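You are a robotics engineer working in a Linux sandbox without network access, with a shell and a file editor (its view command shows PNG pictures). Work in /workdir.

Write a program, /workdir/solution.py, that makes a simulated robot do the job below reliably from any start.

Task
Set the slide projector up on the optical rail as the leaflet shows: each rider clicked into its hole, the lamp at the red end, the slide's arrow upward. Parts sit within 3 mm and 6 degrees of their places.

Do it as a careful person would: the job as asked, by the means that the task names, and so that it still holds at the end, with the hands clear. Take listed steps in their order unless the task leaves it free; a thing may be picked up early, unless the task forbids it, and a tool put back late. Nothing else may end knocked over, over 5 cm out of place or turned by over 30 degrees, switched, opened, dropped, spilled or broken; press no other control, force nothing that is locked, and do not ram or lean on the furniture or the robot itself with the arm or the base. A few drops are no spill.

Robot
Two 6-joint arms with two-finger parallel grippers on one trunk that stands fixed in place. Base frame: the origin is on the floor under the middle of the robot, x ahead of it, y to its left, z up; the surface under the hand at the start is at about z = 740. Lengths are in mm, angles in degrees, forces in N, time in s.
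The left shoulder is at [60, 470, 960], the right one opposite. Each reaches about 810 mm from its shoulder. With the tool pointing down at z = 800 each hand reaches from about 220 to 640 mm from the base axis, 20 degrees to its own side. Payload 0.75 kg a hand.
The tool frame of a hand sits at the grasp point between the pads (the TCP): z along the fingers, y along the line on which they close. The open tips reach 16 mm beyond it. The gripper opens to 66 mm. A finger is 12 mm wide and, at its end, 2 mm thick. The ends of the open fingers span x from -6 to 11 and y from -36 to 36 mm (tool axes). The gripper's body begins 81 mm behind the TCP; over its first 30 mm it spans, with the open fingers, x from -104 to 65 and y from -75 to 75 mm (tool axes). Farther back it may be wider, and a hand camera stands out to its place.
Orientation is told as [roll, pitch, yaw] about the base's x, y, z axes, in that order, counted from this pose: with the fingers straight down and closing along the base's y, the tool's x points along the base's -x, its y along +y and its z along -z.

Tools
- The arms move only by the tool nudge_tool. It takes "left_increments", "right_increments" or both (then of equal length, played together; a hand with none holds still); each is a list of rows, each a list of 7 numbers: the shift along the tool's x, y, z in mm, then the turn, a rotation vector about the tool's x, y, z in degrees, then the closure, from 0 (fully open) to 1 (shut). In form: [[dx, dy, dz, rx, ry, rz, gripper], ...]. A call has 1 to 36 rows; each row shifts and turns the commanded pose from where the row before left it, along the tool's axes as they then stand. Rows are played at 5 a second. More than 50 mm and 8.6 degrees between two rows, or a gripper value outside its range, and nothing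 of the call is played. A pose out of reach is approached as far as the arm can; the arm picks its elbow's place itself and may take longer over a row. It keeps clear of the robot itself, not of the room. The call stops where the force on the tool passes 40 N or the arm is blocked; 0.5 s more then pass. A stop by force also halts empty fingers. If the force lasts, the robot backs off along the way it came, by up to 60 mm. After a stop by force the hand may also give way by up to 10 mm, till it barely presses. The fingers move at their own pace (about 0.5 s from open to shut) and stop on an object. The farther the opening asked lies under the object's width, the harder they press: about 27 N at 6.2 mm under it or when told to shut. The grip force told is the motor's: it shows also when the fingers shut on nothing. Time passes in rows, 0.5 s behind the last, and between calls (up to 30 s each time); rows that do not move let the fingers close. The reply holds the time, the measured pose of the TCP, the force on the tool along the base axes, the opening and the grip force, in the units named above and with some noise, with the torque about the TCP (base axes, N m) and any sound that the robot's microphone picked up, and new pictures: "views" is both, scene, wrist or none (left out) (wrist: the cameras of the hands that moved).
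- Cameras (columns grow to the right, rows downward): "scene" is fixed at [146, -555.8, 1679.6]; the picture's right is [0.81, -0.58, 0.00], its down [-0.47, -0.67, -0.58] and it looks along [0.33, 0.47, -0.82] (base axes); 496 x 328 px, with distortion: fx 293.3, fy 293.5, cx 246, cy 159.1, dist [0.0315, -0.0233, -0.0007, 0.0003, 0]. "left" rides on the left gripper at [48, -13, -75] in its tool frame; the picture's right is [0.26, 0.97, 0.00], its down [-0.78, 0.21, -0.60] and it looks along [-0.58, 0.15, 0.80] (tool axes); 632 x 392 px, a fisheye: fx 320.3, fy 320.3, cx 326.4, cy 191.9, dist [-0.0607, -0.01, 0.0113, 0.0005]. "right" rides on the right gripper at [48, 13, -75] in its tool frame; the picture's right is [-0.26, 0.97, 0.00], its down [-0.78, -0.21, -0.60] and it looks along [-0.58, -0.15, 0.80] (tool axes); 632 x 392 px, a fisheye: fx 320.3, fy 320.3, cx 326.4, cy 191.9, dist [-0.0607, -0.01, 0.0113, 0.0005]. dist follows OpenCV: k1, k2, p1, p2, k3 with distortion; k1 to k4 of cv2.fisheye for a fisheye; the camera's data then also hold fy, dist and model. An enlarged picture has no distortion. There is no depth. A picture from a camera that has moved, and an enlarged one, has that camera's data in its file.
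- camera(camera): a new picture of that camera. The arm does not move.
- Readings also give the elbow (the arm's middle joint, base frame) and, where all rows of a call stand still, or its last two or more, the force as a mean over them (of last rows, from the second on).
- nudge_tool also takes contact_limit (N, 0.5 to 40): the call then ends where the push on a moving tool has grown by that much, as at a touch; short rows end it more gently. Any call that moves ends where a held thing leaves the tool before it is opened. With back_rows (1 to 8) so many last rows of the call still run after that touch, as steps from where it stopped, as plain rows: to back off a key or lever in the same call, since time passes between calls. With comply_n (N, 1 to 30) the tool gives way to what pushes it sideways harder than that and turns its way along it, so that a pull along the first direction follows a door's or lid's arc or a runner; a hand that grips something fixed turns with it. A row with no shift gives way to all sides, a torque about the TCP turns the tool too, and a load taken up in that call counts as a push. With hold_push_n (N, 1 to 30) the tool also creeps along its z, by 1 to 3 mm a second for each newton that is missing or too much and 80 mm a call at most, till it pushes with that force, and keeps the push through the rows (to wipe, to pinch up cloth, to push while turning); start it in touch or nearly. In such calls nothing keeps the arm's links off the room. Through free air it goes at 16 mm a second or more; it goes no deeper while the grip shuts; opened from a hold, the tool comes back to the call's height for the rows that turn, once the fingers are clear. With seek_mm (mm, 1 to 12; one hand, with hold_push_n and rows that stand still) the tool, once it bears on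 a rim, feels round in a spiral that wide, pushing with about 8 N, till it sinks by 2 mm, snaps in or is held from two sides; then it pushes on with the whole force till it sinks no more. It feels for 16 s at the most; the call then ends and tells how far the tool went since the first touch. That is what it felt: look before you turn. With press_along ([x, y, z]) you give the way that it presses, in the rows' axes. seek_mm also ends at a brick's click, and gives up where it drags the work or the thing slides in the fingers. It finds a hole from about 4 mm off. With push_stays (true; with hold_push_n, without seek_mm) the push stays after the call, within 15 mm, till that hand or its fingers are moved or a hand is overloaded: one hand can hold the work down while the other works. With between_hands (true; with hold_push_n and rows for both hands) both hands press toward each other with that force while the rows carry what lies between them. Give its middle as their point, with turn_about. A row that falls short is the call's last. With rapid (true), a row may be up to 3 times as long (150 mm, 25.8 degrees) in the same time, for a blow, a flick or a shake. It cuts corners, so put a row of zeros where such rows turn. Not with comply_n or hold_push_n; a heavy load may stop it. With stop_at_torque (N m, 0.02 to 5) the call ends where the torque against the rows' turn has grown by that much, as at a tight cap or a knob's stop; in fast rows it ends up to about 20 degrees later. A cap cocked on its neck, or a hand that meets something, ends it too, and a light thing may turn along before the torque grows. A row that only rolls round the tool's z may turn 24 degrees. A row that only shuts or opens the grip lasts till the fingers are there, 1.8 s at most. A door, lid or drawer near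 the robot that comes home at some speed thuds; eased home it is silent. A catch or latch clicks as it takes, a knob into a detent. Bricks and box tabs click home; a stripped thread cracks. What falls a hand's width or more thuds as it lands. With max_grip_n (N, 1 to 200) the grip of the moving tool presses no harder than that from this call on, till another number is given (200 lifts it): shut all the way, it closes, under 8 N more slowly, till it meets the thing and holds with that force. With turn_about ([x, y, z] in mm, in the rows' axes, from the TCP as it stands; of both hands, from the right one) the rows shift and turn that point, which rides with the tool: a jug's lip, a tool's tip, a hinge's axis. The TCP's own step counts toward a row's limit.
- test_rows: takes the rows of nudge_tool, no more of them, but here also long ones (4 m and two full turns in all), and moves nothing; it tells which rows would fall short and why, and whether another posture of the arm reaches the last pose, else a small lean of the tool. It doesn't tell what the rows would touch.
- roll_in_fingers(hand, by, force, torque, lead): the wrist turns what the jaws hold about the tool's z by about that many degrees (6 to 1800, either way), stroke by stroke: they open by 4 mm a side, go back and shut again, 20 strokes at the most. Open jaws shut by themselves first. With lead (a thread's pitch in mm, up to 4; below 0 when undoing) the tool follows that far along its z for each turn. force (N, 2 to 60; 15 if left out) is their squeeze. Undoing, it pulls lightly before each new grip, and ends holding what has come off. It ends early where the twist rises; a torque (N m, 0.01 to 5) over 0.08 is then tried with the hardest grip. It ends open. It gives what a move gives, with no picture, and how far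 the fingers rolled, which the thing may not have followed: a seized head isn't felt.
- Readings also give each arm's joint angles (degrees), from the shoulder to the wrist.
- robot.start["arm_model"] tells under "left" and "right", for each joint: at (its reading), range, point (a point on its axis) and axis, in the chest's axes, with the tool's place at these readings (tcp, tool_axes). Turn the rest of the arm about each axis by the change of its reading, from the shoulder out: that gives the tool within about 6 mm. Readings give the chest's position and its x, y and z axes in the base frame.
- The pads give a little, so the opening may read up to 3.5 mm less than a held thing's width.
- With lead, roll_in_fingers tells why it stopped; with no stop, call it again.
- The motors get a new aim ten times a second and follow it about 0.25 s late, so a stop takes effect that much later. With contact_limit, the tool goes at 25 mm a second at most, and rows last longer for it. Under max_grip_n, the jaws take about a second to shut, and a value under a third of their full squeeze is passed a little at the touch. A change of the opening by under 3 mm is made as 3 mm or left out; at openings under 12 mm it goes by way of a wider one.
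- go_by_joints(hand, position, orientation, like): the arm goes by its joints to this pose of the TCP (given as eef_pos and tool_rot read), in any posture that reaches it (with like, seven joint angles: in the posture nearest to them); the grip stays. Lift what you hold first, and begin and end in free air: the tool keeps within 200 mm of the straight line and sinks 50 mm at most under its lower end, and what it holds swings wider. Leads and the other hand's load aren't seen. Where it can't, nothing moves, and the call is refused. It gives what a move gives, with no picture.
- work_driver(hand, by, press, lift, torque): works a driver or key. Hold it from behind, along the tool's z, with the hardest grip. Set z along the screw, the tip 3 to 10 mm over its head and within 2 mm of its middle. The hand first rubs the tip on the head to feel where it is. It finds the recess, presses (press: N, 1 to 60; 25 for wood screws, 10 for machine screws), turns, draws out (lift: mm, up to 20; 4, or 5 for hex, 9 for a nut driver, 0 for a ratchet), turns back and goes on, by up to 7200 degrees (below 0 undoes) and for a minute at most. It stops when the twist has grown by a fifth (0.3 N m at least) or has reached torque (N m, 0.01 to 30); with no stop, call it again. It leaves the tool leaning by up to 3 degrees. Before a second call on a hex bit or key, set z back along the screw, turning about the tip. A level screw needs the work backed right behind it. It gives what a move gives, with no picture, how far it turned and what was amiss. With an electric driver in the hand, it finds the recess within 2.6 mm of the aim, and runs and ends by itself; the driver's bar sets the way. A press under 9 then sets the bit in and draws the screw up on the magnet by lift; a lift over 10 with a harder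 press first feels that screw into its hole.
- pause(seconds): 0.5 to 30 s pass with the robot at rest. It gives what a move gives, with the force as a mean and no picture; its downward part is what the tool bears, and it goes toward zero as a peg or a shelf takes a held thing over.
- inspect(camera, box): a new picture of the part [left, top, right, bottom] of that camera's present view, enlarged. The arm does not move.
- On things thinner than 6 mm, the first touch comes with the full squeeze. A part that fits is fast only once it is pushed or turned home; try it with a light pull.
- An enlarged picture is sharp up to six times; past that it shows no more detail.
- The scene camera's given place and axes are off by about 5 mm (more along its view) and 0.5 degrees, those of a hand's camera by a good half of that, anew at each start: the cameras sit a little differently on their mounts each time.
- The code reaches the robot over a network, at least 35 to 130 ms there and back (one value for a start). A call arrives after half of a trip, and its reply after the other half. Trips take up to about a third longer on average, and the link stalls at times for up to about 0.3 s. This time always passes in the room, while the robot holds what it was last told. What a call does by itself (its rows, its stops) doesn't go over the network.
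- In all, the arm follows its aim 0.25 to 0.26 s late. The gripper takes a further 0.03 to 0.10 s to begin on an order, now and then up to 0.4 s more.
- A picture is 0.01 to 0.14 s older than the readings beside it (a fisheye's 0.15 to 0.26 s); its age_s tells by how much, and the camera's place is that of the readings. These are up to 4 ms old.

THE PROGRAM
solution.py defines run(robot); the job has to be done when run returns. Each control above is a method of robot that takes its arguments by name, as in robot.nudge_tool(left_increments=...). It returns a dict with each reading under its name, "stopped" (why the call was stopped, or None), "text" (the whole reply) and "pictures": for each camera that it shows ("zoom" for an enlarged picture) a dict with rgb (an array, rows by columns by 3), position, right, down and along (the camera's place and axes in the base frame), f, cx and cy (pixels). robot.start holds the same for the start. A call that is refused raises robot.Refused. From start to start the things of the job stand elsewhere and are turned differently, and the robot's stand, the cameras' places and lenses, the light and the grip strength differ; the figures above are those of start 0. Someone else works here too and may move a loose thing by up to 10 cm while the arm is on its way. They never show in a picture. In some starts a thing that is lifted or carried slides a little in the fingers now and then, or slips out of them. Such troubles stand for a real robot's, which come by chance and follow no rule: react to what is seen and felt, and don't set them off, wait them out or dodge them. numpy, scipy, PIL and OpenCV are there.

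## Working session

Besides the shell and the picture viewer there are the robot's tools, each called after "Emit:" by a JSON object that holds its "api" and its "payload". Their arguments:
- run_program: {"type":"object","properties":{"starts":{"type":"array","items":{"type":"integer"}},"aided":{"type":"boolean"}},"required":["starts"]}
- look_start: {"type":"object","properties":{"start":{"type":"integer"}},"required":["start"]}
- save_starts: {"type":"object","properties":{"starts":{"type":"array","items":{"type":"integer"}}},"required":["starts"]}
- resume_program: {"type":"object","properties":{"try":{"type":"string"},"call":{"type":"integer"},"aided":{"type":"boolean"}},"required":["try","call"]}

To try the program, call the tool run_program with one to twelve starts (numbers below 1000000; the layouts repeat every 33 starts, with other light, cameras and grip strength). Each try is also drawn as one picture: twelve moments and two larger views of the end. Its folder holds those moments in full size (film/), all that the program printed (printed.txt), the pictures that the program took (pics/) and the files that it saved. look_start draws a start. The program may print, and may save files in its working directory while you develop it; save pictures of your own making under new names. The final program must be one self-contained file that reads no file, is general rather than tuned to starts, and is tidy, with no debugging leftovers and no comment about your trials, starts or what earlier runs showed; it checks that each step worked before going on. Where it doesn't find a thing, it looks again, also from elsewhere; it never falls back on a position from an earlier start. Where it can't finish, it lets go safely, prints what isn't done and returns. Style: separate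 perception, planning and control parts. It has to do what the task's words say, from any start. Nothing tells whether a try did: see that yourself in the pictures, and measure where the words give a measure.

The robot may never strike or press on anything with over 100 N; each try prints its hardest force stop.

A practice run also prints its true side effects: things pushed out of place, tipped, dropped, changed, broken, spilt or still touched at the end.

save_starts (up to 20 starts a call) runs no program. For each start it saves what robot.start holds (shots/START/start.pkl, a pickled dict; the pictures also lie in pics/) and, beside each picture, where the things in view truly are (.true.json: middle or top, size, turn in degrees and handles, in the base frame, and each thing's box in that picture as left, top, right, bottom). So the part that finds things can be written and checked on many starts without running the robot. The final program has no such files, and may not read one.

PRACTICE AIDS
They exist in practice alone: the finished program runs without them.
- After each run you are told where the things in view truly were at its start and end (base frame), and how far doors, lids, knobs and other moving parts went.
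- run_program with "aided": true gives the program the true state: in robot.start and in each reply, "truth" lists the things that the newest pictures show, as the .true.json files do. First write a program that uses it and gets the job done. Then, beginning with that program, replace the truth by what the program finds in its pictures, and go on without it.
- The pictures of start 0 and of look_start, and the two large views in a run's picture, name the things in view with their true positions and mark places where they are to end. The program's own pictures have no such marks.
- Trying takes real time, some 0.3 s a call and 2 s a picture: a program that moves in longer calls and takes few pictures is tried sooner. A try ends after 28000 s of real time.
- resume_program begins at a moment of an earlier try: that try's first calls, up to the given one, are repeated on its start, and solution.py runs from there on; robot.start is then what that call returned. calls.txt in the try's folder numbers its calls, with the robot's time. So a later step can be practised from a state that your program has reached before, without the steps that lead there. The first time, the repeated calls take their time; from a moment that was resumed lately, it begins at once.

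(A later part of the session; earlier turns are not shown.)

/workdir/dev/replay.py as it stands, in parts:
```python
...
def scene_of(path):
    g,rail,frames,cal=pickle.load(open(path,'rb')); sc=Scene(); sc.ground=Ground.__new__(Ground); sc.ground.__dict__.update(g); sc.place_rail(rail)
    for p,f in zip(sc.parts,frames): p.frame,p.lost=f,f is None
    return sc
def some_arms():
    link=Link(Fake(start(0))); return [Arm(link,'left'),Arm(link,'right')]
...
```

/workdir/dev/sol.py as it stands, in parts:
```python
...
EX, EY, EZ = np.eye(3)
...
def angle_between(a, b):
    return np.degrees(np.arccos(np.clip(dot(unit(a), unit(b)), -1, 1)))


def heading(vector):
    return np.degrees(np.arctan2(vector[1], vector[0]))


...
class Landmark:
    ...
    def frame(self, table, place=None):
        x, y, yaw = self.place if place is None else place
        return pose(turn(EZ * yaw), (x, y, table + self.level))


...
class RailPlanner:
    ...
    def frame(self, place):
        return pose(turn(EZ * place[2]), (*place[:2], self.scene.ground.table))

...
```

```bash
cd /workdir; cat src/70_scout.py src/80_hand.py
```

```text
class Mover:
    """Takes one arm at a time across the table, with the other one parked."""

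    PARK = [12, -5, 92, 0, 108, 0]

    def __init__(self, arms, scene):
        self.arms, self.scene = arms, scene
        self.away = list(arms)
        self.hold = None

    def move(self, arm, frame, opening=FULL_OPENING):
        """Moves an arm to a pose. Empty fingers take the opening while they are high above everything."""
        for other in [other for other in self.away if other is not arm]:
            self.park(other)
        self.away = [arm]
        self.fly(arm, frame, opening)

    def park(self, arm):
        self.fly(arm, arm.links.forward(self.PARK), FULL_OPENING)
        self.away = [other for other in self.away if other is not arm]

    def fly(self, arm, frame, opening):
        if self.scene.ground is None:
            frames = [frame]
        elif self.hold and self.hold.arm is arm:
            load = apply(inverse(self.hold.grasp), self.hold.part.kind.shape.corners)
            frames = route(arm, Obstacles(self.scene, self.hold.part), frame, np.vstack([gripper_skin(arm.opening), *load]))
        else:
            frames = route(arm, Obstacles(self.scene), frame, np.vstack([gripper_skin(arm.opening), gripper_skin(opening)]))
            if abs(arm.opening - opening) > 2:
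                arm.travel(frames[:-1])
                arm.set_fingers(opening)
                frames = frames[-1:]
        arm.travel(frames, rest=1)


class Scout:
    """Moves the hand cameras about to find things."""

    LOOKOUTS = ((10, -22), (10, 3), (30, 0), (30, -22), (50, -15), (50, 5))
    OTHER_LOOKOUTS = ((18, 15), (18, -10), (40, -10), (40, 15), (58, -5))
    SIDES = ((25, 15), (-35, 20), (70, 5))

    def __init__(self, mover):
        self.mover, self.arms, self.scene = mover, mover.arms, mover.scene
        self.calibration = Calibration(self.arms)

    def look_round(self, arm, lookouts):
        views = []
        for swivel, tilt in lookouts:
            self.mover.move(arm, arm.links.forward([swivel, -5, 92, 0, 93 - tilt, 0]))
            views.append(arm.eye.glance())
        return views

    def go_to_see(self, arm, target, bearing, tilt, distance):
        obstacles = self.scene.ground and Obstacles(self.scene, self.mover.hold and self.mover.hold.part)
        self.mover.move(arm, viewpoint(arm, obstacles, target, bearing, tilt, distance))

    def spot_rail(self, views):
        """The first of these overviews that shows the bare rail and its red end, with the fit."""
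        for view in views:
            for guess in guess_rail(view, self.calibration.table):
                fit = find_rail(view, RAIL_SHAPE, [guess @ half for half in HALF_TURNS], 2.5)
                if shows_rail(view, RAIL_SHAPE, fit) and colour_share(view, RAIL, fit.frame) > 0.08:
                    return view, fit
        return None

    def calibrate(self, arm, views, landmark=None):
        """Finds the arm's joint offsets from the rail, seen from several sides. Adds these views to the others."""
        sighting = self.spot_rail(views[::-1]) or self.spot_rail(self.look_round(arm, self.OTHER_LOOKOUTS)[::-1])
        if sighting is None:
            raise Trouble("the rail was not found")
        view, fit = sighting
        calibration, landmark = self.calibration, landmark or Landmark(fit.frame, 0)
        calibration.add(view, landmark, fit)
        for bearing, tilt in ((60, 30), (0, 10), (-60, 30)):
            self.go_to_see(arm, landmark.frame(calibration.table)[:3, 3] + 17 * EZ, bearing, tilt, 300)
            views.append(arm.eye.glance())
            fit = find_rail(views[-1], RAIL_SHAPE, [landmark.frame(calibration.table)], 2)
            if shows_rail(views[-1], RAIL_SHAPE, fit):
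                calibration.add(views[-1], landmark, fit)
        return landmark

    def survey(self):
        views, landmark = [], None
        for arm in self.arms:
            own = self.look_round(arm, self.LOOKOUTS)
            arm.eye.grey = table_colour(own, self.calibration.table)
            landmark = self.calibrate(arm, own, landmark)
            views += own
        self.scene.ground = Ground(views, self.calibration.table)
        self.scene.place_rail(landmark.frame(self.calibration.table))
        self.find_lost(views, 3)

    def examine(self, kind, place, guesses=()):
        """Looks closely at a place, from several sides unless one look is plain. Notes a lost part that is there."""
        arm, scene = nearest_arm(self.arms, place), self.scene
        proof = 0
        for bearing, tilt in self.SIDES:
            self.go_to_see(arm, place, bearing, tilt, 270)
            view, others = arm.eye.study(place, kind.shape.radius + 35), scene.neighbours(place)
            found = [recognise(view, kind, place, floor, others) for floor in scene.floors(place)]
            for guess in guesses:
                fit = view.match(kind.shape, guess, [6, 6, 6, 6, 6, 6], others)
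                found.append((belief(view, kind, fit, others) + proof, fit.frame))
            score, frame = max(((score * is_possible(kind.shape, frame, scene.ground.table, others), frame)
                                for score, frame in found), key=lambda entry: entry[0])
            place, guesses = apply(frame, kind.shape.middle), [frame]
            if score < 0.45 or any(length(part.middle - place) < 15 for part in scene.parts if not part.lost):
                return
            if score > CERTAIN:
                scene.put(scene.lost_part(kind, place), heed_arrow(view, kind, frame))
                return
            proof = (CERTAIN - LIKELY) * (score > LIKELY)

    def find_lost(self, views, spare, near=None):
        """Examines the likeliest places for the lost parts, a few more of them than parts are lost."""
        scene, tried = self.scene, []
        for _ in range(1 + spare):
            leads = []
            for kind, count in Counter(part.kind for part in scene.parts if part.lost).items():
                places = (place for place in propose(views, kind, scene.ground, scene.solids(), near)
                          if all(other is not kind or length(spot[:2] - place[:2]) > 25 for other, spot in tried))
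                leads += [(kind, place) for place in itertools.islice(places, count)]
            tried += leads
            side = next(iter(self.mover.away), self.arms[0]).side
            for kind, place in sorted(leads, key=lambda lead: -side * lead[1][1]):
                self.examine(kind, place)

    def search_for(self, part):
        """Looks for a lost part: in the seat and on the table where it was last, round about, and then all over."""
        scene = self.scene
        if part.frame is not None:
            shape, views = part.kind.shape, []
            fallen = lay(shape, part.frame[:3, :3], part.middle, scene.floors(part.middle)[0])
            for guess in [*scene.seats_near(part, part.frame), fallen]:
                if part.lost:
                    self.examine(part.kind, apply(guess, shape.middle), [guess])
            place = apply(fallen, shape.middle)
            for bearing in (-40, 40) if part.lost else ():
                arm = nearest_arm(self.arms, place)
                self.go_to_see(arm, place, bearing, 0, 380)
                views.append(arm.eye.glance())
            if views:
                self.find_lost(views, 2, place)
        if part.lost:
            self.find_lost([view for arm in self.arms for view in self.look_round(arm, self.OTHER_LOOKOUTS)], 4)
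        part.sought = True

    def measure_rail(self, view):
        """Notes the rail's place if this overview shows it, also if it has been moved a long way."""
        scene, last = self.scene, self.scene.rail.frame
        shape = scene.assembly(spin(), scene.mounted())
        nearby = [last @ spin(z=yaw) for yaw in (-8, 0, 8)]
        farther = ([max((guess @ half for half in HALF_TURNS), key=lambda frame: frame[:3, 0] @ last[:3, 0])]
                   for guess in guess_rail(view, scene.ground.table))
        for guesses in (nearby, *farther):
            fit = find_rail(view, shape, guesses, 1.5)
            if shows_rail(view, shape, fit):
                scene.place_rail(fit.frame)
                return

    def is_in_seat(self, arm, part):
        view, others = arm.eye.study(part.corners, 15), self.scene.neighbours(part.middle, part)
        fit = view.match(part.kind.shape, part.frame, spread_at(part.twist, [2.5, 2.5, 3, 2, 2, 2]), others)
        return belief(view, part.kind, fit, others) > PLAUSIBLE and length(step_between(part.frame, fit.frame)) < 9

    def audit(self):
        """Measures the rail's place anew with a free hand, and checks that all that was put on it is still there."""
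        scene, hold = self.scene, self.mover.hold
        doubted = [part for part in scene.parts if part.seat and not part.clicked]
        arms = sorted((arm for arm in self.arms if not (hold and hold.arm is arm)),
                      key=lambda arm: length(scene.rail.middle - arm.links.shoulder))
        scene.rail.lost = True
        for arm, bearing in itertools.product(arms, (40, -40, 0)):
            self.go_to_see(arm, scene.rail.middle, bearing, 10, 360)
            self.measure_rail(arm.eye.glance())
            if not scene.rail.lost:
                doubted = [part for part in doubted if not self.is_in_seat(arm, part)]
                if not doubted:
                    return
        if scene.rail.lost:
            raise Trouble("the rail was not found")
        for part in doubted:
            scene.lose(part)
class Handler:
    """Picks parts up and puts them down, steering by the camera of the same hand."""

    def __init__(self, mover):
        self.mover, self.scene = mover, mover.scene

    def sight(self, arm, part, *spreads):
        """Measures a part's pose from close by, trying each spread in turn."""
        scene = self.scene
        view = arm.eye.glance() if part is scene.rail else arm.eye.study(part.corners, 15)
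        others = scene.neighbours(part.middle, part) + part.stands
        for deviations in spreads:
            fit = view.match(part.kind.shape, part.frame, deviations, others)
            if fit.support > LIKELY if part is scene.rail else belief(view, part.kind, fit, others) > PLAUSIBLE:
                frame = heed_arrow(view, part.kind, fit.frame)
                step, part.frame = step_between(part.frame, frame), frame
                if length(step[:3]) > 18 or length(step[3:]) > 10:
                    raise Trouble(f"the {part.kind.name} has shifted")
                return
        scene.lose(part)
        raise Trouble(f"the {part.kind.name} is not where it was")

    def grip(self, hold):
        """Goes to a part and closes the fingers on it."""
        arm, part = hold.arm, hold.part
        part.setbacks[arm, hold.pinch] += 1
        self.mover.move(arm, part.frame @ hold.grasp @ shift(z=-STAND_OFF - 10), opening_for(hold.width))
        self.sight(arm, part, [6, 6, 6, 2, 2, 2.5], [14, 14, 14, 8, 8, 8])
        arm.travel([part.frame @ hold.grasp @ shift(z=-STAND_OFF + 5)], 12, rest=1)
        tight = opening_for(hold.width) - hold.width < 12
        if tight:
            self.sight(arm, part, [1.5, 1.5, 1.5, 1, 1, 1])
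        for back in (30, 22, 14, 7, 0) if tight else (27, 14, 5, 0):
            arm.inch(PAD, apply(part.frame @ hold.grasp, PAD - back * EZ), (1, 1, 0.7))
        hold.grasp = inverse(part.frame) @ arm.pose
        arm.set_fingers(0)
        if not -4 < arm.opening - hold.width < 2.5 or arm.opening < 1.2:
            self.release(arm, hold.width)
            raise Trouble(f"the fingers did not close right on the {part.kind.name}")
        part.setbacks[arm, hold.pinch] -= 1

    def pick(self, hold):
        arm, part = hold.arm, hold.part
        self.grip(hold)
        self.scene.empty_stands += part.stands
        rise = part.kind.entry + 8 if part.seat else 26
        self.mover.hold, part.seat = hold, None
        self.shift_load(apply(arm.pose, self.tip), np.linspace(0, rise, 4)[1:], rest=1)
        self.weigh_up(arm.eye.study(self.load_corners(), 8))

    @property
    def tip(self):
        """The middle of the held part's foot, in the tool frame."""
        hold = self.mover.hold
        return (inverse(hold.grasp) @ hold.foot)[:3, 3]

    def height_over(self, point):
        return apply(self.mover.hold.arm.pose, self.tip)[2] - point[2]

    def load_corners(self):
        hold = self.mover.hold
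        hold.part.frame = hold.arm.pose @ inverse(hold.grasp)
        return hold.part.corners

    def shift_load(self, base, heights, rest=0):
        """Takes the held part's foot to these heights over a point, one after the other."""
        for index, height in enumerate(heights, 1):
            self.mover.hold.arm.inch(self.tip, base + height * EZ, rest=rest * (index == len(heights)))

    def has_load(self):
        hold = self.mover.hold
        return hold is not None and hold.arm.opening > max(hold.width - 5, 1.2)

    def weigh_up(self, view):
        """Measures how the held part sits in the fingers."""
        hold = self.mover.hold
        arm, part = hold.arm, hold.part
        for deviations in ([2, 1.5, 2, 2, 3, 2], [6, 2, 6, 4, 14, 4]) if self.has_load() else ():
            fit = view.match(part.kind.shape, arm.pose @ inverse(hold.grasp),
                             spread_at(shift(*-PAD) @ inverse(hold.grasp), deviations))
            if belief(view, part.kind, fit) > PLAUSIBLE:
                part.frame, hold.grasp = fit.frame, inverse(fit.frame) @ arm.pose
                return
        raise Trouble(f"the {part.kind.name} does not sit in the fingers as it should")

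    def release(self, arm, width):
        self.mover.hold = None
        arm.set_fingers(opening_for(width))
        self.back_off(arm)

    @staticmethod
    def back_off(arm):
        arm.travel([arm.links.pulled_in(arm.pose @ shift(z=-back)) for back in (15, 30, STAND_OFF + 10)], 16, rest=1)

    def set_down(self, frame):
        hold = self.mover.hold
        self.mover.move(hold.arm, shift(z=30) @ frame @ hold.grasp)
        self.weigh_up(hold.arm.eye.study(self.load_corners(), 8))
        hold.arm.travel([shift(z=18) @ frame @ hold.grasp], 12)
        self.lower(apply(frame, hold.part.kind.shape.corners)[..., 2].min())

    def lower(self, floor):
        """Lets the held part straight down to this height and lets go of it."""
        hold = self.mover.hold
        drop = self.load_corners()[:, 2].min() - floor
        self.shift_load(apply(hold.arm.pose, self.tip) - drop * EZ, (min(drop, 10), 3, -2))
        self.load_corners()
        self.release(hold.arm, hold.width)

    def haul(self, hold, frames):
        """Carries the rail along these poses, just clear of the table."""
        arm, rail = hold.arm, hold.part
        planned = rail.frame
        self.grip(hold)
        grasps = [blend(inverse(planned) @ arm.pose, hold.grasp, share) for share in np.linspace(0, 1, len(frames))]
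        try:
            arm.travel([shift(z=15) @ frame @ grasp for frame, grasp in zip(frames, grasps)], 14)
            for height in (6, -1):
                arm.inch(PAD, apply(frames[-1] @ hold.grasp, PAD) + height * EZ)
            arm.lean(0, PAD)
        finally:
            self.scene.place_rail(arm.pose @ inverse(hold.grasp))
            self.scene.lose(rail)
            self.release(arm, hold.width)


class Fitter(Handler):
    """Seats parts on the rail."""

    PROBES = 6

    def find_seat(self, view, seat, part, expected=None):
        """Measures a seat's pose with a part over it.

        Unless it was just measured, the whole assembly is fitted first; then the part that bears the seat, alone.
        """
        scene, host = self.scene, self.scene.host(seat)
        deviations = [0.7, 0.7, 0.7, 0.4, 0.4, 0.5]
        if expected is None:
            fit = view.match(scene.assembly(seat.frame, scene.mounted(part)), scene.rail.frame @ seat.frame,
                             [5, 5, 1.5, 0.4, 0.4, 1.5], [(part.kind.shape, part.frame)])
            if fit.count < 25:
                raise Trouble(f"the place of the {seat.name} is hidden")
            if fit.support < 0.45:
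                scene.lose(scene.rail)
                raise Trouble("the rail is not where it was")
            scene.place_rail(fit.frame @ inverse(seat.frame))
            wobble = 0.4 if host.kind in (RAIL, RIDER) else 1.0
            expected, deviations = fit.frame, [1.5, 1.5, 1.5, wobble, wobble, 0.8]
        fit = view.match(scene.assembly(seat.frame, [host]), expected, deviations, scene.neighbours(expected[:3, 3], host))
        if fit.support < 0.35 and fit.count > 25:
            scene.lose(scene.rail)
            raise Trouble(f"the {host.kind.name} is not where it was")
        return fit.frame

    def line_up(self, seat, expected=None):
        """Measures the held part and its seat in one picture. Gives the seat's pose."""
        hold = self.mover.hold
        corners, eye = self.load_corners(), hold.arm.eye
        view = eye.glance() if expected is None else eye.study([*corners, expected[:3, 3] - 20 * EZ], 20)
        self.weigh_up(view)
        return self.find_seat(view, seat, hold.part, expected)

    def offer(self, goal, entry):
        """Lowers the held part, steering all the way, till it is in the seat's mouth or bears on the rim.

        Gives the spot at which its foot came down.
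        """
        arm, gap, drag = self.mover.hold.arm, self.height_over(goal) - entry, 1.5
        for _ in range(8):
            gap = 2.5 + 0.55 * (gap - 2.5)
            self.shift_load(goal, [entry + gap])
            spot = apply(arm.pose, self.tip)
            gap, drag = min(gap, spot[2] - goal[2] - entry), np.clip(arm.push, drag, 4)
            if gap < 1 or (gap < 5 and length((spot - goal)[:2]) < 0.7):
                break
        for _ in range(4):
            self.shift_load(goal, [max(self.height_over(goal) - 4.5, entry - 5.5)])
            if spot[2] - goal[2] > entry + 0.5:
                spot = apply(arm.pose, self.tip)
            if self.height_over(goal) < entry - 4 or arm.push > drag + 4:
                break
        for force in (9, 12):
            if entry - 4.5 < self.height_over(goal) < entry - 0.7:
                arm.lean(force, self.tip)
        return spot

    @staticmethod
    def bear_down(arm, point, most):
        """Pushes down with up to this force, till something clicks or gives no more. Tells how far it gave."""
        heights, shortfall = [], 0
        for share in (0.45, 0.75, 1, 1, 1, 1):
            arm.lean(share * most + shortfall, point)
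            heights.append(apply(arm.pose, point)[2])
            missing = share * most - arm.push
            if arm.heard_click or (len(heights) > 2 and missing < 3 and heights[-2] - heights[-1] < 0.3):
                break
            if len(heights) > 1 and heights[-2] - heights[-1] < 1:
                shortfall += np.clip(0.6 * missing, -4, 5)
        arm.lean(2, point)
        return heights[0] - apply(arm.pose, point)[2]

    def push_home(self, goal):
        """Slides the held part down its seat. Tells whether it is in so far that it must not be pulled out again."""
        arm, part = self.mover.hold.arm, self.mover.hold.part
        if part.kind is RIDER:
            give = 0 if arm.heard_click else self.bear_down(arm, self.tip, 29)
            return arm.heard_click or give > 1 or self.height_over(goal) < 6
        for _ in range(7):
            self.shift_load(goal, [max(self.height_over(goal) - 7, -1)])
            if self.height_over(goal) < 1 or arm.push > 8:
                break
        for force in (8, 10, 12, 14):
            if force == 8 or self.height_over(goal) > 1.5:
                arm.lean(force, self.tip)
        arm.lean(2, self.tip)
        return self.height_over(goal) < part.kind.entry - 7

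    def insert(self, stop):
        hold, seat, twist = self.mover.hold, stop.seat, stop.twist
        arm, part, entry = hold.arm, hold.part, hold.part.kind.entry
        hold.foot, misses = inverse(twist), []
        self.mover.move(arm, shift(z=entry + HOVER + 16) @ stop.frame @ hold.grasp)
        place = self.line_up(seat)
        for _ in range(self.PROBES):
            for extra in (3, 0):
                arm.travel([shift(z=entry + HOVER + extra) @ place @ twist @ hold.grasp], 10, rest=1)
                place = self.line_up(seat, place)
                if length(step_between(place @ twist, part.frame)[3:]) < 1.6:
                    break
            arm.heard_click = False
            goal = apply(place, (*next_probe(misses), 0))
            x, y, _ = apply(inverse(place), self.offer(goal, entry))
            entered = self.height_over(goal) < entry - 2.5
            if entered and self.push_home(goal):
                break
            misses.append((x, y) if part.kind is not RIDER else (x, np.nan) if entered else (np.nan, y))
            self.shift_load(apply(arm.pose, self.tip), [12, HOVER + 14])
        else:
            raise Trouble(f"the {seat.name} did not go in")
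        part.seat, part.twist, part.gap = seat, twist, self.height_over(goal)
        part.clicked, part.presses = part.kind is RIDER and arm.heard_click, 0
        self.scene.settle(part)
        self.release(arm, hold.width)
        self.confirm(arm, part)

    def press(self, hold):
        """Presses a part that is not yet home with the fingertips on its crown, harder each time."""
        arm, part = hold.arm, hold.part
        crown = apply(inverse(part.twist), hold.pinch.point)
        tip = apply(inverse(hold.grasp), crown)
        part.presses += 1
        self.mover.move(arm, shift(z=50) @ part.frame @ hold.grasp)
        self.sight(arm, part, spread_at(part.twist, [5, 5, 5, 2, 2, 2]))
        arm.set_fingers(hold.width)
        for gap in (32, 18, 8, 3, -1):
            arm.inch(tip, apply(part.frame, crown) + gap * EZ)
        arm.heard_click = False
        self.bear_down(arm, tip, min(29 + 3 * part.presses if part.kind is RIDER else 6 + 8 * part.presses, 36))
        part.clicked = part.kind is RIDER and arm.heard_click
        self.back_off(arm)
        arm.set_fingers(FULL_OPENING)
        self.confirm(arm, part)

    def confirm(self, arm, part):
        """Checks in a picture that a part is in its seat, and how far down."""
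        scene, seat, twist, gap = self.scene, part.seat, part.twist, max(part.gap, 0)
        view = arm.eye.study([*part.corners, apply(scene.rail.frame @ seat.frame, -20 * EZ)], 30)
        place = self.find_seat(view, seat, part)
        if part.clicked:
            return
        others = [(scene.assembly(seat.frame, scene.mounted(part)), place)]
        fit = view.match(part.kind.shape, shift(z=gap / 2) @ place @ twist,
                         spread_at(twist, [1, 1, 3 + gap / 4, 2, 2, 2]), others)
        if belief(view, part.kind, fit, others) > PLAUSIBLE:
            scene.put(part, scene.rail.frame @ seat.frame @ inverse(place) @ heed_arrow(view, part.kind, fit.frame))
        else:
            scene.lose(part)
        if part.seat is not seat:
            raise Trouble(f"the {seat.name} is not in its seat")
```

```bash
cd /workdir; cat src/90_job.py dev/hooks.py; cat dev/lg.sh dev/ed.py
```

```text
# =============================================================================
# The job
# =============================================================================

class Builder:
    """Works through the leaflet, and gets out of trouble where a step fails."""

    TRIES, ROUNDS, PATIENCE = 9, 3, 45
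    HARDEST = 45.0

    def __init__(self, robot):
        link = Link(robot)
        self.arms = [Arm(link, "left"), Arm(link, "right")]
        self.scene = Scene()
        self.mover = Mover(self.arms, self.scene)
        self.scout, self.fitter = Scout(self.mover), Fitter(self.mover)
        self.troubles, self.patience = 0, self.PATIENCE

    def persist(self, step, *arguments):
        """Repeats a step till it says that nothing is left to do, and tells whether it did."""
        for _ in range(min(self.TRIES, self.patience)):
            try:
                self.recover()
                finished = step(*arguments)
                self.troubles = 0
                if finished:
                    return True
            except (Trouble, ValueError, cv2.error) as trouble:
                print(f"Trying again: {trouble}.")
                self.troubles += 1
                self.patience -= 1
        return False

    def recover(self):
        """Gets the hands clear after trouble, and looks for what is lost."""
        scene = self.scene
        if scene.ground is None:
            return
        if self.troubles:
            self.clear_hands(keep_load=self.troubles < 3)
        if scene.rail.lost:
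            self.scout.audit()
        for part in scene.parts:
            if part.lost and not part.sought:
                self.put_away()
                self.scout.search_for(part)

    def clear_hands(self, keep_load):
        """Takes empty hands away from what they may touch, and notes a load that has fallen."""
        mover, fitter, hold = self.mover, self.fitter, self.mover.hold
        if hold:
            hold.arm.play([], rest=4)
            fitter.load_corners()
            if not fitter.has_load():
                mover.hold = None
                self.scene.lose(hold.part)
            elif not keep_load:
                hold.part.setbacks[hold.arm, hold.pinch] += 1
                self.put_away()
        for arm in mover.away if mover.hold is None else ():
            if Obstacles(self.scene).cost(arm.pose[None], arm.opening)[0] > 0:
                fitter.release(arm, arm.opening - 8)

    def put_away(self):
        """Lays down what is held, as it is held, on the nearest free spot."""
        hold, scene = self.mover.hold, self.scene
        if hold is None:
            return
        self.fitter.load_corners()
        part, shape = hold.part, hold.part.kind.shape
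        spot = min((apply(stop.frame, shape.middle) for stop in table_stops(scene, part, [hold.arm] * 2)),
                   key=lambda spot: length(spot - part.middle), default=part.middle)
        floor, shoulder = scene.floors(spot)[0], hold.arm.links.shoulder
        attitude = turn(EZ * (heading(spot - shoulder) - heading(part.middle - shoulder))) @ part.frame[:3, :3]
        self.mover.move(hold.arm, lay(shape, attitude, spot, floor + 30) @ hold.grasp)
        self.fitter.lower(floor)
        scene.lose(part)

    def carry(self, parts, goals_of):
        """Takes the handiest of these parts one leg toward its goals. Tells whether there was a way."""
        scene, fitter = self.scene, self.fitter
        if self.mover.hold and self.mover.hold.part not in parts:
            self.put_away()
            return True
        if self.mover.hold is None:
            leg = min((plan_carry(scene, part, self.arms, goals_of(part)) for part in parts), key=lambda leg: leg.cost)
            if leg.cost > self.HARDEST:
                return False
            fitter.pick(leg.hold)
        hold = self.mover.hold
        leg = plan_carry(scene, hold.part, self.arms, goals_of(hold.part), hold)
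        if leg.cost > self.HARDEST:
            hold.part.setbacks[hold.arm, hold.pinch] += 1
            self.put_away()
            raise Trouble(f"the {hold.part.kind.name} could not be brought to its place as it was held")
        if leg.stop.seat:
            fitter.insert(leg.stop)
        else:
            fitter.set_down(leg.stop.frame)
        return True

    def survey(self):
        for arm in self.arms:
            arm.anchor()
        self.scout.survey()
        return True

    def bring_rail(self):
        move = RailPlanner(self.scene, self.arms).next_move()
        if move is None:
            return True
        hold, frames, blockers = move
        if not blockers and self.mover.hold is None:
            self.fitter.haul(hold, frames)
            return False
        swept = np.any([length(GROUND.places - frame[:2, 3]) < 170 for frame in frames], axis=0)

        def goals_of(part):
            stops = table_stops(self.scene, part, self.arms, swept)
            return [stop for stop in stops if stop.frame[2, :3] @ part.frame[2, :3] > 0.6] or stops

        return not self.carry(blockers, goals_of)

    def fill(self, seat):
        scene = self.scene
        if scene.is_done(seat) or not scene.is_ready(seat):
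            return True
        if scene.is_filled(seat):
            self.put_away()
            self.fitter.press(plan_press(scene, scene.occupant(seat), self.arms))
            return scene.occupant(seat).presses > 3

        def goals_of(part):
            return [stop for stop in seat_stops(scene, part) if stop.seat is seat and seat.accepts(part.kind, stop.twist)]

        parts = sorted((part for part in scene.parts if part.kind is seat.kind and not part.lost
                        and not (part.seat and scene.is_filled(part.seat))),
                       key=lambda part: part.middle @ scene.rail.frame[:3, 0])
        nearest = [part for part in parts if nearest_arm(self.arms, part.middle) is nearest_arm(self.arms, parts[0].middle)]
        return not parts or not (self.carry(parts if self.mover.hold else nearest, goals_of) or self.carry(parts, goals_of))

    def check(self):
        self.put_away()
        self.scout.audit()
        for part in self.scene.parts:
            part.sought = False
        return True

    def withdraw(self):
        """Lays down what is held and parks both arms."""
        for _ in range(3):
            try:
                if self.scene.ground:
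                    self.clear_hands(keep_load=False)
                for arm in self.mover.away:
                    self.mover.park(arm)
                return
            except Trouble as trouble:
                print(f"Trying again: {trouble}.")

    def undone(self):
        return [seat.name for seat in self.scene.seats if not self.scene.is_done(seat)]

    def build(self):
        """Tells whether a last look bore out what is known of the scene."""
        if not self.persist(self.survey):
            return False
        self.persist(self.bring_rail)
        for _ in range(self.ROUNDS):
            for seat in self.scene.seats:
                self.persist(self.fill, seat)
            if self.persist(self.check) and not self.undone():
                return True
        return False


def run(robot):
    builder, done = Builder(robot), False
    try:
        done = builder.build()
    finally:
        builder.withdraw()
        print("The projector is set up." if done else "Not done: " + ", ".join(builder.undone() or ["the last check"]))


# ---- dev hooks ----
import pickle as _pk, time as _tm, traceback as _tb
np.set_printoptions(precision=1, suppress=True, linewidth=200)
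_S = {'n': 0, 'calls': 0, 't0': _tm.time(), 'link': None, 'log': [], 'depth': 0}
def _p(*a): print('[%4d %4.0fs r%4.0f]' % (_S['calls'], _S['link'].readings['time_s'] if _S['link'] else 0, _tm.time() - _S['t0']), *a, flush=True, file=_S['f'])
def _wrap(cls, name, before=None, after=None):
    g = globals(); f = getattr(cls, name) if cls else g[name]
    def w(*a, **k):
        if before: before(*a, **k)
        r = f(*a, **k)
        if after: after(r, *a, **k)
        return r
    setattr(cls, name, w) if cls else g.__setitem__(name, w)
def _call(r, link, tool, **k):
    _S['calls'] += 1; _S['link'] = link
    if r.get('truth'): _S['truth'] = r['truth']
    for l in r['text'].split('\n'):
        if l.startswith('heard'): _p('   ', l[:100])
    if r.get('stopped'): _p('    STOP', str(r['stopped'])[:90], *[(h, r[h + '_joint angles'], r[h + '_eef_pos'], r[h + '_ft_force']) for h in ('left', 'right') if h + '_increments' in k])
    if _tm.time() - _S['t0'] > 4000 or link.readings['time_s'] > 2000 or _S.get('troubles', 0) > 14: raise SystemExit('WATCHDOG')
_wrap(Link, 'call', after=_call)
def _view(r, v, data, eye):
    v.number = _S['calls']; v.items = []
    _S['log'].append(('view', v.number, eye.arm.name, {a: b for a, b in eye.arm.link.readings.items() if a.startswith(('left', 'right'))}, {a: b for a, b in data.items() if a != 'rgb'}, eye.arm.offsets.copy(), eye.grey))
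_wrap(View, '__init__', after=_view)
def _name(shape): return next((k.name for k in (RAIL, RIDER, LAMP, HOLDER, SCREEN, FILTER, CONDENSER, SLIDE, OBJECTIVE) if k.shape is shape), 'assembly')
def _draw(v, shape, frame, others=()):
    B = inverse(v.camera); _, px, n, sp = visible_edges(v, shape, B @ frame, [(s, B @ f) for s, f in others])
    _S['log'].append(('draw', v.number, px.astype(np.float32), (n[:, ::-1] * [-1, 1] * np.maximum(sp[:, None] * .2, .5)).astype(np.float32)))
def _match(f, v, shape, frame, spread, others=()):
    k = next((k for k in (RAIL, RIDER, LAMP, HOLDER, SCREEN, FILTER, CONDENSER, SLIDE, OBJECTIVE) if k.shape is shape), None)
    _p('    match #%d %s sup %.2f n %d' % (v.number, _name(shape), f.support, f.count), 'col %.2f' % colour_share(v, k, f.frame, others) if k else '', step_between(frame, f.frame)); _draw(v, shape, f.frame, others)
    _S['log'].append(('match', v.number, k.name if k else (shape.low, shape.high, shape.edges.astype(np.float32)), frame, spread, [(s.low, s.high, g) for s, g in others], f.frame, f.support))
_wrap(View, 'match', after=_match)
def _rec(r, v, kind, place, *a):
    _p('  recognise #%d %s %.2f' % (v.number, kind.name, r[0]), apply(r[1], kind.shape.middle), 'tilt %.0f' % angle_between(r[1][:3, 2], EZ)); _draw(v, kind.shape, r[1])
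_wrap(None, 'recognise', after=_rec)
def _hold(h, F): T = F @ h.grasp; return '%s pinch %d slant %.0f q %s' % (h.arm.name, (h.part.kind.pinches + [h.pinch]).index(h.pinch), -np.sign(T[2, 0]) * angle_between(T[:3, 2], -EZ), np.rint(h.arm.links.solve(T)).astype(int))
def _plan(l, scene, part, arms, goals, held=None):
    if l.stop is None: return _p('plan', part.kind.name, 'no goals')
    _p('plan', part.kind.name, part.middle, 'held' if held else '', '%.1f' % l.cost, _hold(l.hold, part.frame), '->', l.stop.seat.name if l.stop.seat else l.stop.frame[:3, 3], '' if l.stop in goals else 'HALT', _hold(l.hold, l.stop.frame))
_wrap(None, 'plan_carry', after=_plan)
_wrap(RailPlanner, 'next_move', after=lambda m, p: _p('railplan', p.start, 'berth', p.berth(), *([] if m is None else ['to', m[1][-1][:2, 3], round(heading(m[1][-1][:3, 0])), _hold(m[0], m[1][0]), _hold(m[0], m[1][-1]), [b.middle for b in m[2]]])))
_wrap(Handler, 'grip', after=lambda r, h, hold: _p('  gripped %.1f' % hold.arm.opening, 'pad', apply(hold.grasp, PAD)))
def _miss(h, goal): a = h.mover.hold.arm; return apply(a.pose, h.tip) - goal, 'F', np.array(a.reading('ft_force'))
_wrap(Fitter, 'offer', after=lambda r, h, goal, entry: _p('  offer', 'IN' if h.height_over(goal) < entry - 2.5 else 'MISS', *_miss(h, goal), 'spot', r - goal))
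_wrap(None, 'next_probe', after=lambda r, m: m and _p('  probe', r, np.array(m).tolist()))
_wrap(Fitter, 'press', before=lambda f, h: _p('press', h.part.seat.name, 'gap %.1f' % h.part.gap, _hold(h, h.part.frame)))
_wrap(Scout, 'is_in_seat', after=lambda r, s, a, p: _p('  audit', p.seat.name, r))
_wrap(Fitter, 'push_home', after=lambda r, h, goal: _p('  home', r, *_miss(h, goal)))
_wrap(Fitter, 'confirm', after=lambda r, h, arm, part: _p('SEATED', part.seat.name, 'gap %.1f' % part.gap, 'clicked' * part.clicked))
_wrap(Arm, 'inch', after=lambda r, a, pt, tg, *x, **k: _p('      inch z%.1f' % tg[2], apply(a.pose, pt) - tg, 'F', np.array(a.reading('ft_force'))))
def _tr(r, a, frames, pace=45, rest=0):
    _S['log'].append(('travel', _S['calls'], a.name, a.aim.copy(), a.joints, a.joints_for(frames[-1]), a.joints_for(frames[-2]) if len(frames) > 1 else _S['q0'], a.closure))
    _p('      travel', a.pose[:3, 3] - frames[-1][:3, 3], '%.1f' % length(step_between(a.pose, frames[-1])[3:]), 'slack', a.slack.round(2).tolist())
_wrap(Arm, 'travel', before=lambda a, *x, **k: _S.__setitem__('q0', a.joints), after=_tr)
_wrap(Arm, 'set_fingers', after=lambda r, a, o: _p('      fingers %.0f -> %.1f' % (o, a.opening)))
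def _ti(self, *a):
    Exception.__init__(self, *a); _S['troubles'] = _S.get('troubles', 0) + 1; _p('TROUBLE', *a)
Trouble.__init__ = _ti
_wrap(Scene, 'put', after=lambda r, s, part, frame, *a: _p('PUT', part.kind.name, apply(frame, part.kind.shape.middle), 'tilt %.0f' % angle_between(frame[:3, 2], EZ), *([part.seat.name, step_between(part.frame, frame), 'gap %.1f' % part.gap] if part.seat else [])))
_wrap(Arm, 'lean', after=lambda r, a, fs, pt, *x, **k: _p('      lean', fs, apply(a.pose, pt), 'F', np.array(a.reading('ft_force'))))
def _surveyed(r, s):
    _p('surveyed', [a.offsets for a in s.arms], '%.1f' % s.calibration.table, 'lost', [p.kind.name for p in s.scene.parts if p.lost])
    _pk.dump((vars(s.scene.ground), s.scene.rail.frame, [None if p.lost else p.frame for p in s.scene.parts], [(a.offsets, a.eye.grey) for a in s.arms]), open('scene.pkl', 'wb'))
_wrap(Scout, 'survey', after=_surveyed)
_persist = Builder.persist
def _per(self, step, *a):
    def st(*a):
        try: return step(*a)
        except (ValueError, cv2.error): _p('ERROR', _tb.format_exc()); _S['troubles'] = _S.get('troubles', 0) + 2; raise
    return _persist(self, st, *a)
Builder.persist = _per
_run = run
def run(robot):
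    _S['f'] = open('dbg.txt', 'w')
    try: _run(robot)
    except BaseException: print(_tb.format_exc()[-700:]); _p(_tb.format_exc())
    print('troubles', _S.get('troubles', 0), 'calls', _S['calls'])
    _S['f'].close()
    _pk.dump((robot.start, _S['log']), open('log.pkl', 'wb'))
#!/bin/bash
# lg.sh RUN from to [exclude-regex]
awk -v a=$2 -v b=$3 '/^\[/{n=$2; if ($1!="[") n=substr($1,2)} {if (n+0>=a && n+0<=b) print}' /workdir/runs/$1*/dbg.txt | grep -Ev "${4:-zzzz}" | sed -E 's/^\[ *([0-9]+) +[0-9]+s r *[0-9]+\] */\1 /; s/  +/ /g' | cut -c1-${W:-150}
def sub(path, old, new, count=1):
    path='/workdir/'+path; s=open(path).read(); assert s.count(old)>=1,(path,old); open(path,'w').write(s.replace(old,new,count))
def between(path, a, b, new):
    """replace from the start of a up to (not incl.) the start of b (None = end of file)"""
    path='/workdir/'+path; s=open(path).read(); i=s.index(a); j=len(s) if b is None else s.index(b,i+1); open(path,'w').write(s[:i]+new+s[j:])
```

```bash
cd /workdir; for r in 134 138 140 142 143 145 155; do echo "== $r"; grep -n TROUBLE runs/026_start$r/dbg.txt | cut -c1-150; done; grep -E "plan yellow|plan lamp|railplan" runs/026_start155/dbg.txt | cut -c1-260
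```

```text
== 134
450:[ 362  538s r 633] TROUBLE the fingers did not close right on the lamp
== 138
447:[ 347  487s r 577] TROUBLE the holder is not where it was
== 140
107:[  94  172s r 249] TROUBLE the rail is not where it was
== 142
101:[  85  160s r 260] TROUBLE the fingers did not close right on the rider
142:[ 117  212s r 304] TROUBLE the rider is not where it was
767:[ 589  843s r 955] TROUBLE the yellow filter could not be brought to its place as it was held
== 143
420:[ 335  467s r 557] TROUBLE the lamp is not where it was
669:[ 522  671s r 780] TROUBLE the holder at station 4 did not go in
773:[ 606  748s r 874] TROUBLE the holder at station 4 did not go in
== 145
79:[  25   34s r  90] TROUBLE the rail was not found
540:[ 381  525s r 636] TROUBLE the holder is not where it was
== 155
[  81  164s r 264] railplan [ 545.5   34.3 -133.1] berth [428. -24. 270.] to [428. -24.] -90 right pinch 3 slant 30 q [46 57 58  1 35 -2] right pinch 3 slant 30 q [ 39  43  87  40  37 -81] [array([ 437.9, -160.3,  762.5])]
[ 104  196s r 294] railplan [ 545.5   34.3 -133.1] berth [428. -24. 270.] to [428. -24.] -90 right pinch 2 slant 38 q [46 63 48  1 31 -2] right pinch 2 slant 38 q [ 41  46  84  53  35 -90] []
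[ 124  226s r 319] railplan [425.9 -14.6 -88.7] berth None
[ 290  421s r 521] plan lamp [779.7 312.7 766.3]  inf left pinch 0 slant -90 q [  6  91  11  64 153  61] -> lamp at station 1  left pinch 0 slant -0 q [  43  103   29 -180  133 -135]
[ 290  421s r 521] plan lamp [779.7 312.7 766.3]  inf left pinch 0 slant -90 q [  6  91  11  64 153  61] -> lamp at station 1  left pinch 0 slant -0 q [  43  103   29 -180  133 -135]
[ 569  737s r 896] plan lamp [779.7 312.7 766.3]  8.5 left pinch 2 slant 53 q [ 23  66  49 -60  37  82] -> lamp at station 1 HALT left pinch 2 slant -38 q [ 31  25 102  50  43  88]
[ 582  764s r 912] plan lamp [779.7 313.9 794.7] held 5.2 left pinch 2 slant 52 q [ 23  63  49 -56  39  77] -> lamp at station 1 HALT left pinch 2 slant -37 q [ 31  24 102  49  42  88]
[ 629  810s r 975] plan lamp [423.7 120.3 824.8]  0.2 left pinch 0 slant 15 q [ 48  46  59 -10  86 141] -> lamp at station 1  left pinch 0 slant 15 q [ 39  30  88  14  53 -57]
[ 641  825s r 990] plan lamp [424.8 120.2 852. ] held 0.2 left pinch 0 slant 17 q [ 48  47  53 -10  93 140] -> lamp at station 1  left pinch 0 slant 15 q [ 39  30  88  14  53 -57]
[ 658  846s r1026] plan yellow filter [662.2 422.2 772.8]  inf left pinch 0 slant -179 q [  5 111  11 179 123  89] -> yellow filter at station 1  left pinch 0 slant -0 q [  45  102   26  180  128 -136]
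[ 658  846s r1027] plan yellow filter [662.2 422.2 772.8]  inf left pinch 0 slant -179 q [  5 111  11 179 123  89] -> yellow filter at station 1  left pinch 0 slant -0 q [  45  102   26  180  128 -136]
[ 674  888s r1104] plan yellow filter [662.2 422.2 772.8]  inf left pinch 0 slant -179 q [  5 111  11 179 123  89] -> yellow filter at station 1  left pinch 0 slant -0 q [  45  102   28 -180  129 -137]
[ 674  888s r1105] plan yellow filter [662.2 422.2 772.8]  inf left pinch 0 slant -179 q [  5 111  11 179 123  89] -> yellow filter at station 1  left pinch 0 slant -0 q [  45  102   28 -180  129 -137]
```

```bash
cd /workdir; cat dev/t21.py dev/replay.py dev/rp.py dev/ov.py
```

```text
from replay import *
arms=some_arms()
for path in sorted(glob.glob(f'../runs/{sys.argv[1]}/scene.pkl')):
    sc=scene_of(path); print('==',path.split('/')[2]); t0=time.time()
    B=Builder.__new__(Builder); B.arms,B.scene,B.troubles,B.patience=arms,sc,0,40; B.mover=Mover(arms,sc); B.scout=types.SimpleNamespace(search_for=lambda p:0)
    class H:
        def pick(s,h): B.mover.hold=h; h.part.seat=None; print(' ',h.part.kind.name[:3],hs(h,h.part.frame),'c%.1f'%hold_costs([h],[h.part.frame],Obstacles(sc,h.part))[0,0],end='')
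        def set_down(s,F): h=B.mover.hold; h.part.frame=F; B.mover.hold=None; print('>T',F[:2,3].round(),hs(h,F),end=';')
        def insert(s,st):
            h=B.mover.hold; p=h.part; c=stop_costs([h],[st],Obstacles(sc,p))[0,0]; p.frame,p.seat,p.twist,p.clicked=st.frame,st.seat,st.twist,p.kind is RIDER; B.mover.hold=None
            print('>'+st.seat.name[-1],hs(h,st.frame),'c%.1f'%c,'P'+hs(plan_press(sc,p,arms),p.frame) if sc.is_done(st.seat) else 'HALT',end=';')
        def haul(s,h,fr): print('  haul',fr[0][:2,3].round(),round(heading(fr[0][:3,0])),fr[-1][:2,3].round(),round(heading(fr[-1][:3,0])),hs(h,fr[0]),np.max([h.arm.links.strain(f@h.grasp) for f in fr]).round(1)); sc.place_rail(fr[-1])
    B.fitter=H(); B.persist(B.bring_rail)
    for seat in sc.seats*2: B.persist(B.fill,seat)
    print('\n  undone',B.undone(),round(time.time()-t0))
from viz import *
import types,time
class Fake:
    Refused=KeyError
    def __init__(s,S): s.start=S
STARTS=[34,35,36,45,46,50,56,58,63]
def load(path,keep=lambda tag:True):
    if isinstance(path,int): path=f'/workdir/runs/021_start{path}/log.pkl'
    S,L=pickle.load(open(path,'rb')); link=Link(Fake(S)); arms={h:Arm(link,h) for h in('left','right')}; eyes={h:a.eye for h,a in arms.items()}; V=[]
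    for h,r,d,tag in L:
        if not keep(tag): continue
        link.readings=r; d['rgb']=cv2.imdecode(d['rgb'],1); V.append(View(d,eyes[h])); V[-1].tag=tag
    return list(arms.values()),V
def dr(v,items,**k): B=inverse(v.camera); return np.ascontiguousarray(draw(v,[(s,B@T) for s,T in items],**k)[::-1,::-1])
def loadc(s,keep=lambda t:isinstance(t,str)):
    arms,V=load(s,keep); o,table,rail=pickle.load(open('/workdir/dev/cal21.pkl','rb'))[s]
    for a,x in zip(arms,o): a.offsets=x
    return arms,V,table,rail
def gimg(m): return np.repeat(np.clip(255*np.asarray(m,float),0,255).astype(np.uint8)[::-1,::-1,None],3,2)
KINDS={'lamp':LAMP,'holder':HOLDER,'screen':SCREEN,'filter':FILTER,'blue':CONDENSER,'slide':SLIDE,'red':OBJECTIVE,'rider':RIDER,'rail':RAIL}
def kind_of(t): return next((k for n,k in KINDS.items() if n in t['name']),None)
def loadg(s,keep=lambda t:isinstance(t,str)):
    arms,V,table,rail=loadc(s,keep)
    for e in {v.eye for v in V}: e.grey=table_colour([v for v in V if v.eye is e and v.tag=='lookout'],table)
    return arms,V,table,rail
def scene_of(path):
    g,rail,frames,cal=pickle.load(open(path,'rb')); sc=Scene(); sc.ground=Ground.__new__(Ground); sc.ground.__dict__.update(g); sc.place_rail(rail)
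    for p,f in zip(sc.parts,frames): p.frame,p.lost=f,f is None
    return sc
def some_arms():
    link=Link(Fake(start(0))); return [Arm(link,'left'),Arm(link,'right')]
def hs(h,F): T=F@h.grasp; return '%s%d/%.0f'%(h.arm.name[0],(h.part.kind.pinches+[h.pinch]).index(h.pinch),-np.sign(T[2,0])*angle_between(T[:3,2],-EZ))
"""replay of hook logs"""
from replay import *
class Run:
    def __init__(s,pat):
        s.d=glob.glob(f'/workdir/runs/{pat}*')[0]; s.start,s.log=pickle.load(open(s.d+'/log.pkl','rb'))
        s.link=Link(Fake(s.start)); s.arms={h:Arm(s.link,h) for h in('left','right')}
        s.views={e[1]:e for e in s.log if e[0]=='view'}
        pics=[f for f in sorted(glob.glob(s.d+'/pics/*.png'),key=lambda f:int(f.split('/')[-1].split('_')[0])) if not f.split('/')[-1].startswith('000')]
        s.pics=dict(zip(s.views,pics))
    def view(s,n):
        _,_,h,r,d,o,g=s.views[n]; a=s.arms[h]; s.link.readings=r; a.offsets=o; a.eye.grey=g
        return View(dict(d,rgb=cv2.imread(s.pics[n])[...,::-1]),a.eye)
    def matches(s,n):
        R=[]
        for e in s.log:
            if e[0]=='match' and e[1]==n:
                if isinstance(e[2],str): sh=next(k.shape for k in KINDS.values() if k.name==e[2])
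                else: sh=Shape([]); sh.low,sh.high,sh.edges=e[2][0],e[2][1],e[2][2].astype(float)
                O=[]
                for l,h,g in e[5]: o=Shape([]); o.low,o.high=l,h; O.append((o,g))
                R.append(types.SimpleNamespace(shape=sh,frame=e[3],spread=e[4],others=O,fit=e[6],support=e[7],name=e[2] if isinstance(e[2],str) else 'assembly'))
        return R
def overlay(v,items,k=1,box=None,gain=1):
    im=np.clip(v.rgb[...,::-1]*float(gain),0,255).astype(np.uint8); o=np.zeros(2)
    if box: im=im[box[1]:box[3],box[0]:box[2]]; o=np.array(box[:2])
    im=cv2.resize(im,None,fx=k,fy=k,interpolation=cv2.INTER_CUBIC); B=inverse(v.camera)
    for j,(sh,F,O) in enumerate(items):
        _,px,n,sp=visible_edges(v,sh,B@F,[(a,B@b) for a,b in O]); c=[(0,255,0),(0,0,255),(255,0,255),(0,255,255)][j%4]
        for p,t in zip(px-o,n[:,::-1]*[-1,1]*np.maximum(sp[:,None]*.15,.5)):
            a,b=((p-t+.5)*k-.5)*16,((p+t+.5)*k-.5)*16; cv2.line(im,tuple(map(int,a)),tuple(map(int,b)),c,1,cv2.LINE_AA,4)
    return im
np.set_printoptions(precision=2,suppress=True,linewidth=200)
"""ov.py RUN[_startS] n1,n2,.. scale cols : overlay of the fits on the program's pictures -> tmp/a.png"""
import sys,glob; from mont import *
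d=glob.glob(f'/workdir/runs/{sys.argv[1]}*')[0]; ns=[int(n) for n in sys.argv[2].split(',')]
sc=float(sys.argv[3]) if len(sys.argv)>3 else .8; cols=int(sys.argv[4]) if len(sys.argv)>4 else 3
log=pickle.load(open(d+'/log.pkl','rb'))[1]
views=[e[1] for e in log if e[0]=='view']
pics=[f for f in sorted(glob.glob(d+'/pics/*.png'),key=lambda f:int(f.split('/')[-1].split('_')[0])) if not f.split('/')[-1].startswith('000')]
assert len(views)==len(pics),(len(views),len(pics))
ims=[]
for n in ns:
    raw=n<0; n=abs(n)
    im=cv2.imread(pics[views.index(n)]); k=640/im.shape[1]
    im=cv2.resize(im,None,fx=k,fy=k,interpolation=cv2.INTER_CUBIC if k>1 else cv2.INTER_AREA)
    for j,e in enumerate([e for e in log if e[0]=='draw' and e[1]==n and not raw]):
        c=[(0,255,0),(0,0,255),(255,0,255),(0,255,255),(255,255,0)][j%5]
        for p,t in zip(e[2],e[3]):
            a,b=((p-t+.5)*k-.5)*16,((p+t+.5)*k-.5)*16
            cv2.line(im,tuple(map(int,a)),tuple(map(int,b)),c,1,cv2.LINE_AA,4)
    cv2.putText(im,str(n),(5,22),0,.7,(0,255,255),2); ims.append(im)
cv2.imwrite('/workdir/tmp/a.png',mont(ims,min(cols,len(ims)),sc))
```

```bash
cd /workdir; ls runs/026_start155 runs/026_start155/film | head -40; cd dev; cat > t29.py <<'E'
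from replay import *
np.set_printoptions(precision=1,suppress=True,linewidth=200)
arms=some_arms(); sc=scene_of('../runs/026_start155/scene.pkl')
for p in sc.parts: print(p.kind.name,p.middle,'yaw %.0f'%heading(p.frame[:3,0]),'tilt %.0f'%angle_between(p.frame[:3,2],EZ))
E
python3 t29.py; python3 t21.py 026_start155
```

```text
runs/026_start155:
calls.txt
dbg.txt
film
film.png
log.pkl
pics
printed.txt
scene.pkl
solution.py

runs/026_start155/film:
00_0s.png
01_39s.png
02_77s.png
03_124s.png
04_164s.png
05_232s.png
06_286s.png
07_411s.png
08_507s.png
09_699s.png
10_818s.png
11_938s.png
rider [ 566.5 -226.2  767.8] yaw -142 tilt 0
rider [ 437.9 -160.3  762.5] yaw 71 tilt 22
rider [484.5 272.8 769.2] yaw 61 tilt 0
rider [400.9 434.5 766.3] yaw 111 tilt 19
rider [373.9 342.5 760.7] yaw -6 tilt 1
lamp [779.7 312.7 766.3] yaw -160 tilt 90
holder [ 655.3 -235.1  784.7] yaw -91 tilt 0
holder [650.5 266.6 786. ] yaw 86 tilt 0
holder [655.6 341.7 786. ] yaw 86 tilt 0
screen [ 637.6 -389.9  803.5] yaw -91 tilt 0
yellow filter [662.2 422.2 772.8] yaw 86 tilt 1
blue lens [ 462.2 -387.6  772.3] yaw 89 tilt 0
slide [ 464.  -306.9  771.4] yaw 89 tilt 1
red lens [ 615.2 -308.7  772.5] yaw 89 tilt 1
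== 026_start155
  rid r0/0 c0.1>T [ 528. -516.] r0/23;  haul [545.  34.] -133 [428. -24.] -90 r2/38 0.3
  rid l1/15 c0.0>1 l1/15 c0.0 Pl2/11;  rid l1/8 c0.0>2 l1/7 c0.0 Pl2/11;  rid l0/-21 c0.3>3 l0/-8 c0.4 Pl2/22;  rid r1/8 c0.0>4 r1/8 c0.0 Pr2/11;  rid r1/15 c0.0>5 r1/15 c0.0 Pr2/11;  hol l0/15 c0.0>2 l0/15 c0.0 Pl4/11;  hol l3/15 c0.8>3 l3/15 c0.1 Pl4/22;  hol r0/23 c0.1>4 r0/23 c1.8 Pr4/11;  scr r0/7 c0.0>5 r0/7 c0.0 Pr2/11;  blu r1/23 c0.1>2 r1/23 c0.8 Pl12/11;  sli r1/15 c0.0>3 r1/15 c0.3 Pl12/22;  red r1/15 c0.0>4 r1/15 c0.2 Pr12/11;  lam l2/53 c1.6>1 l2/-38 c1.1 HALT;  lam l0/15 c0.0>1 l0/15 c0.0 Pl12/11;
  undone ['yellow filter at station 1'] 25
```

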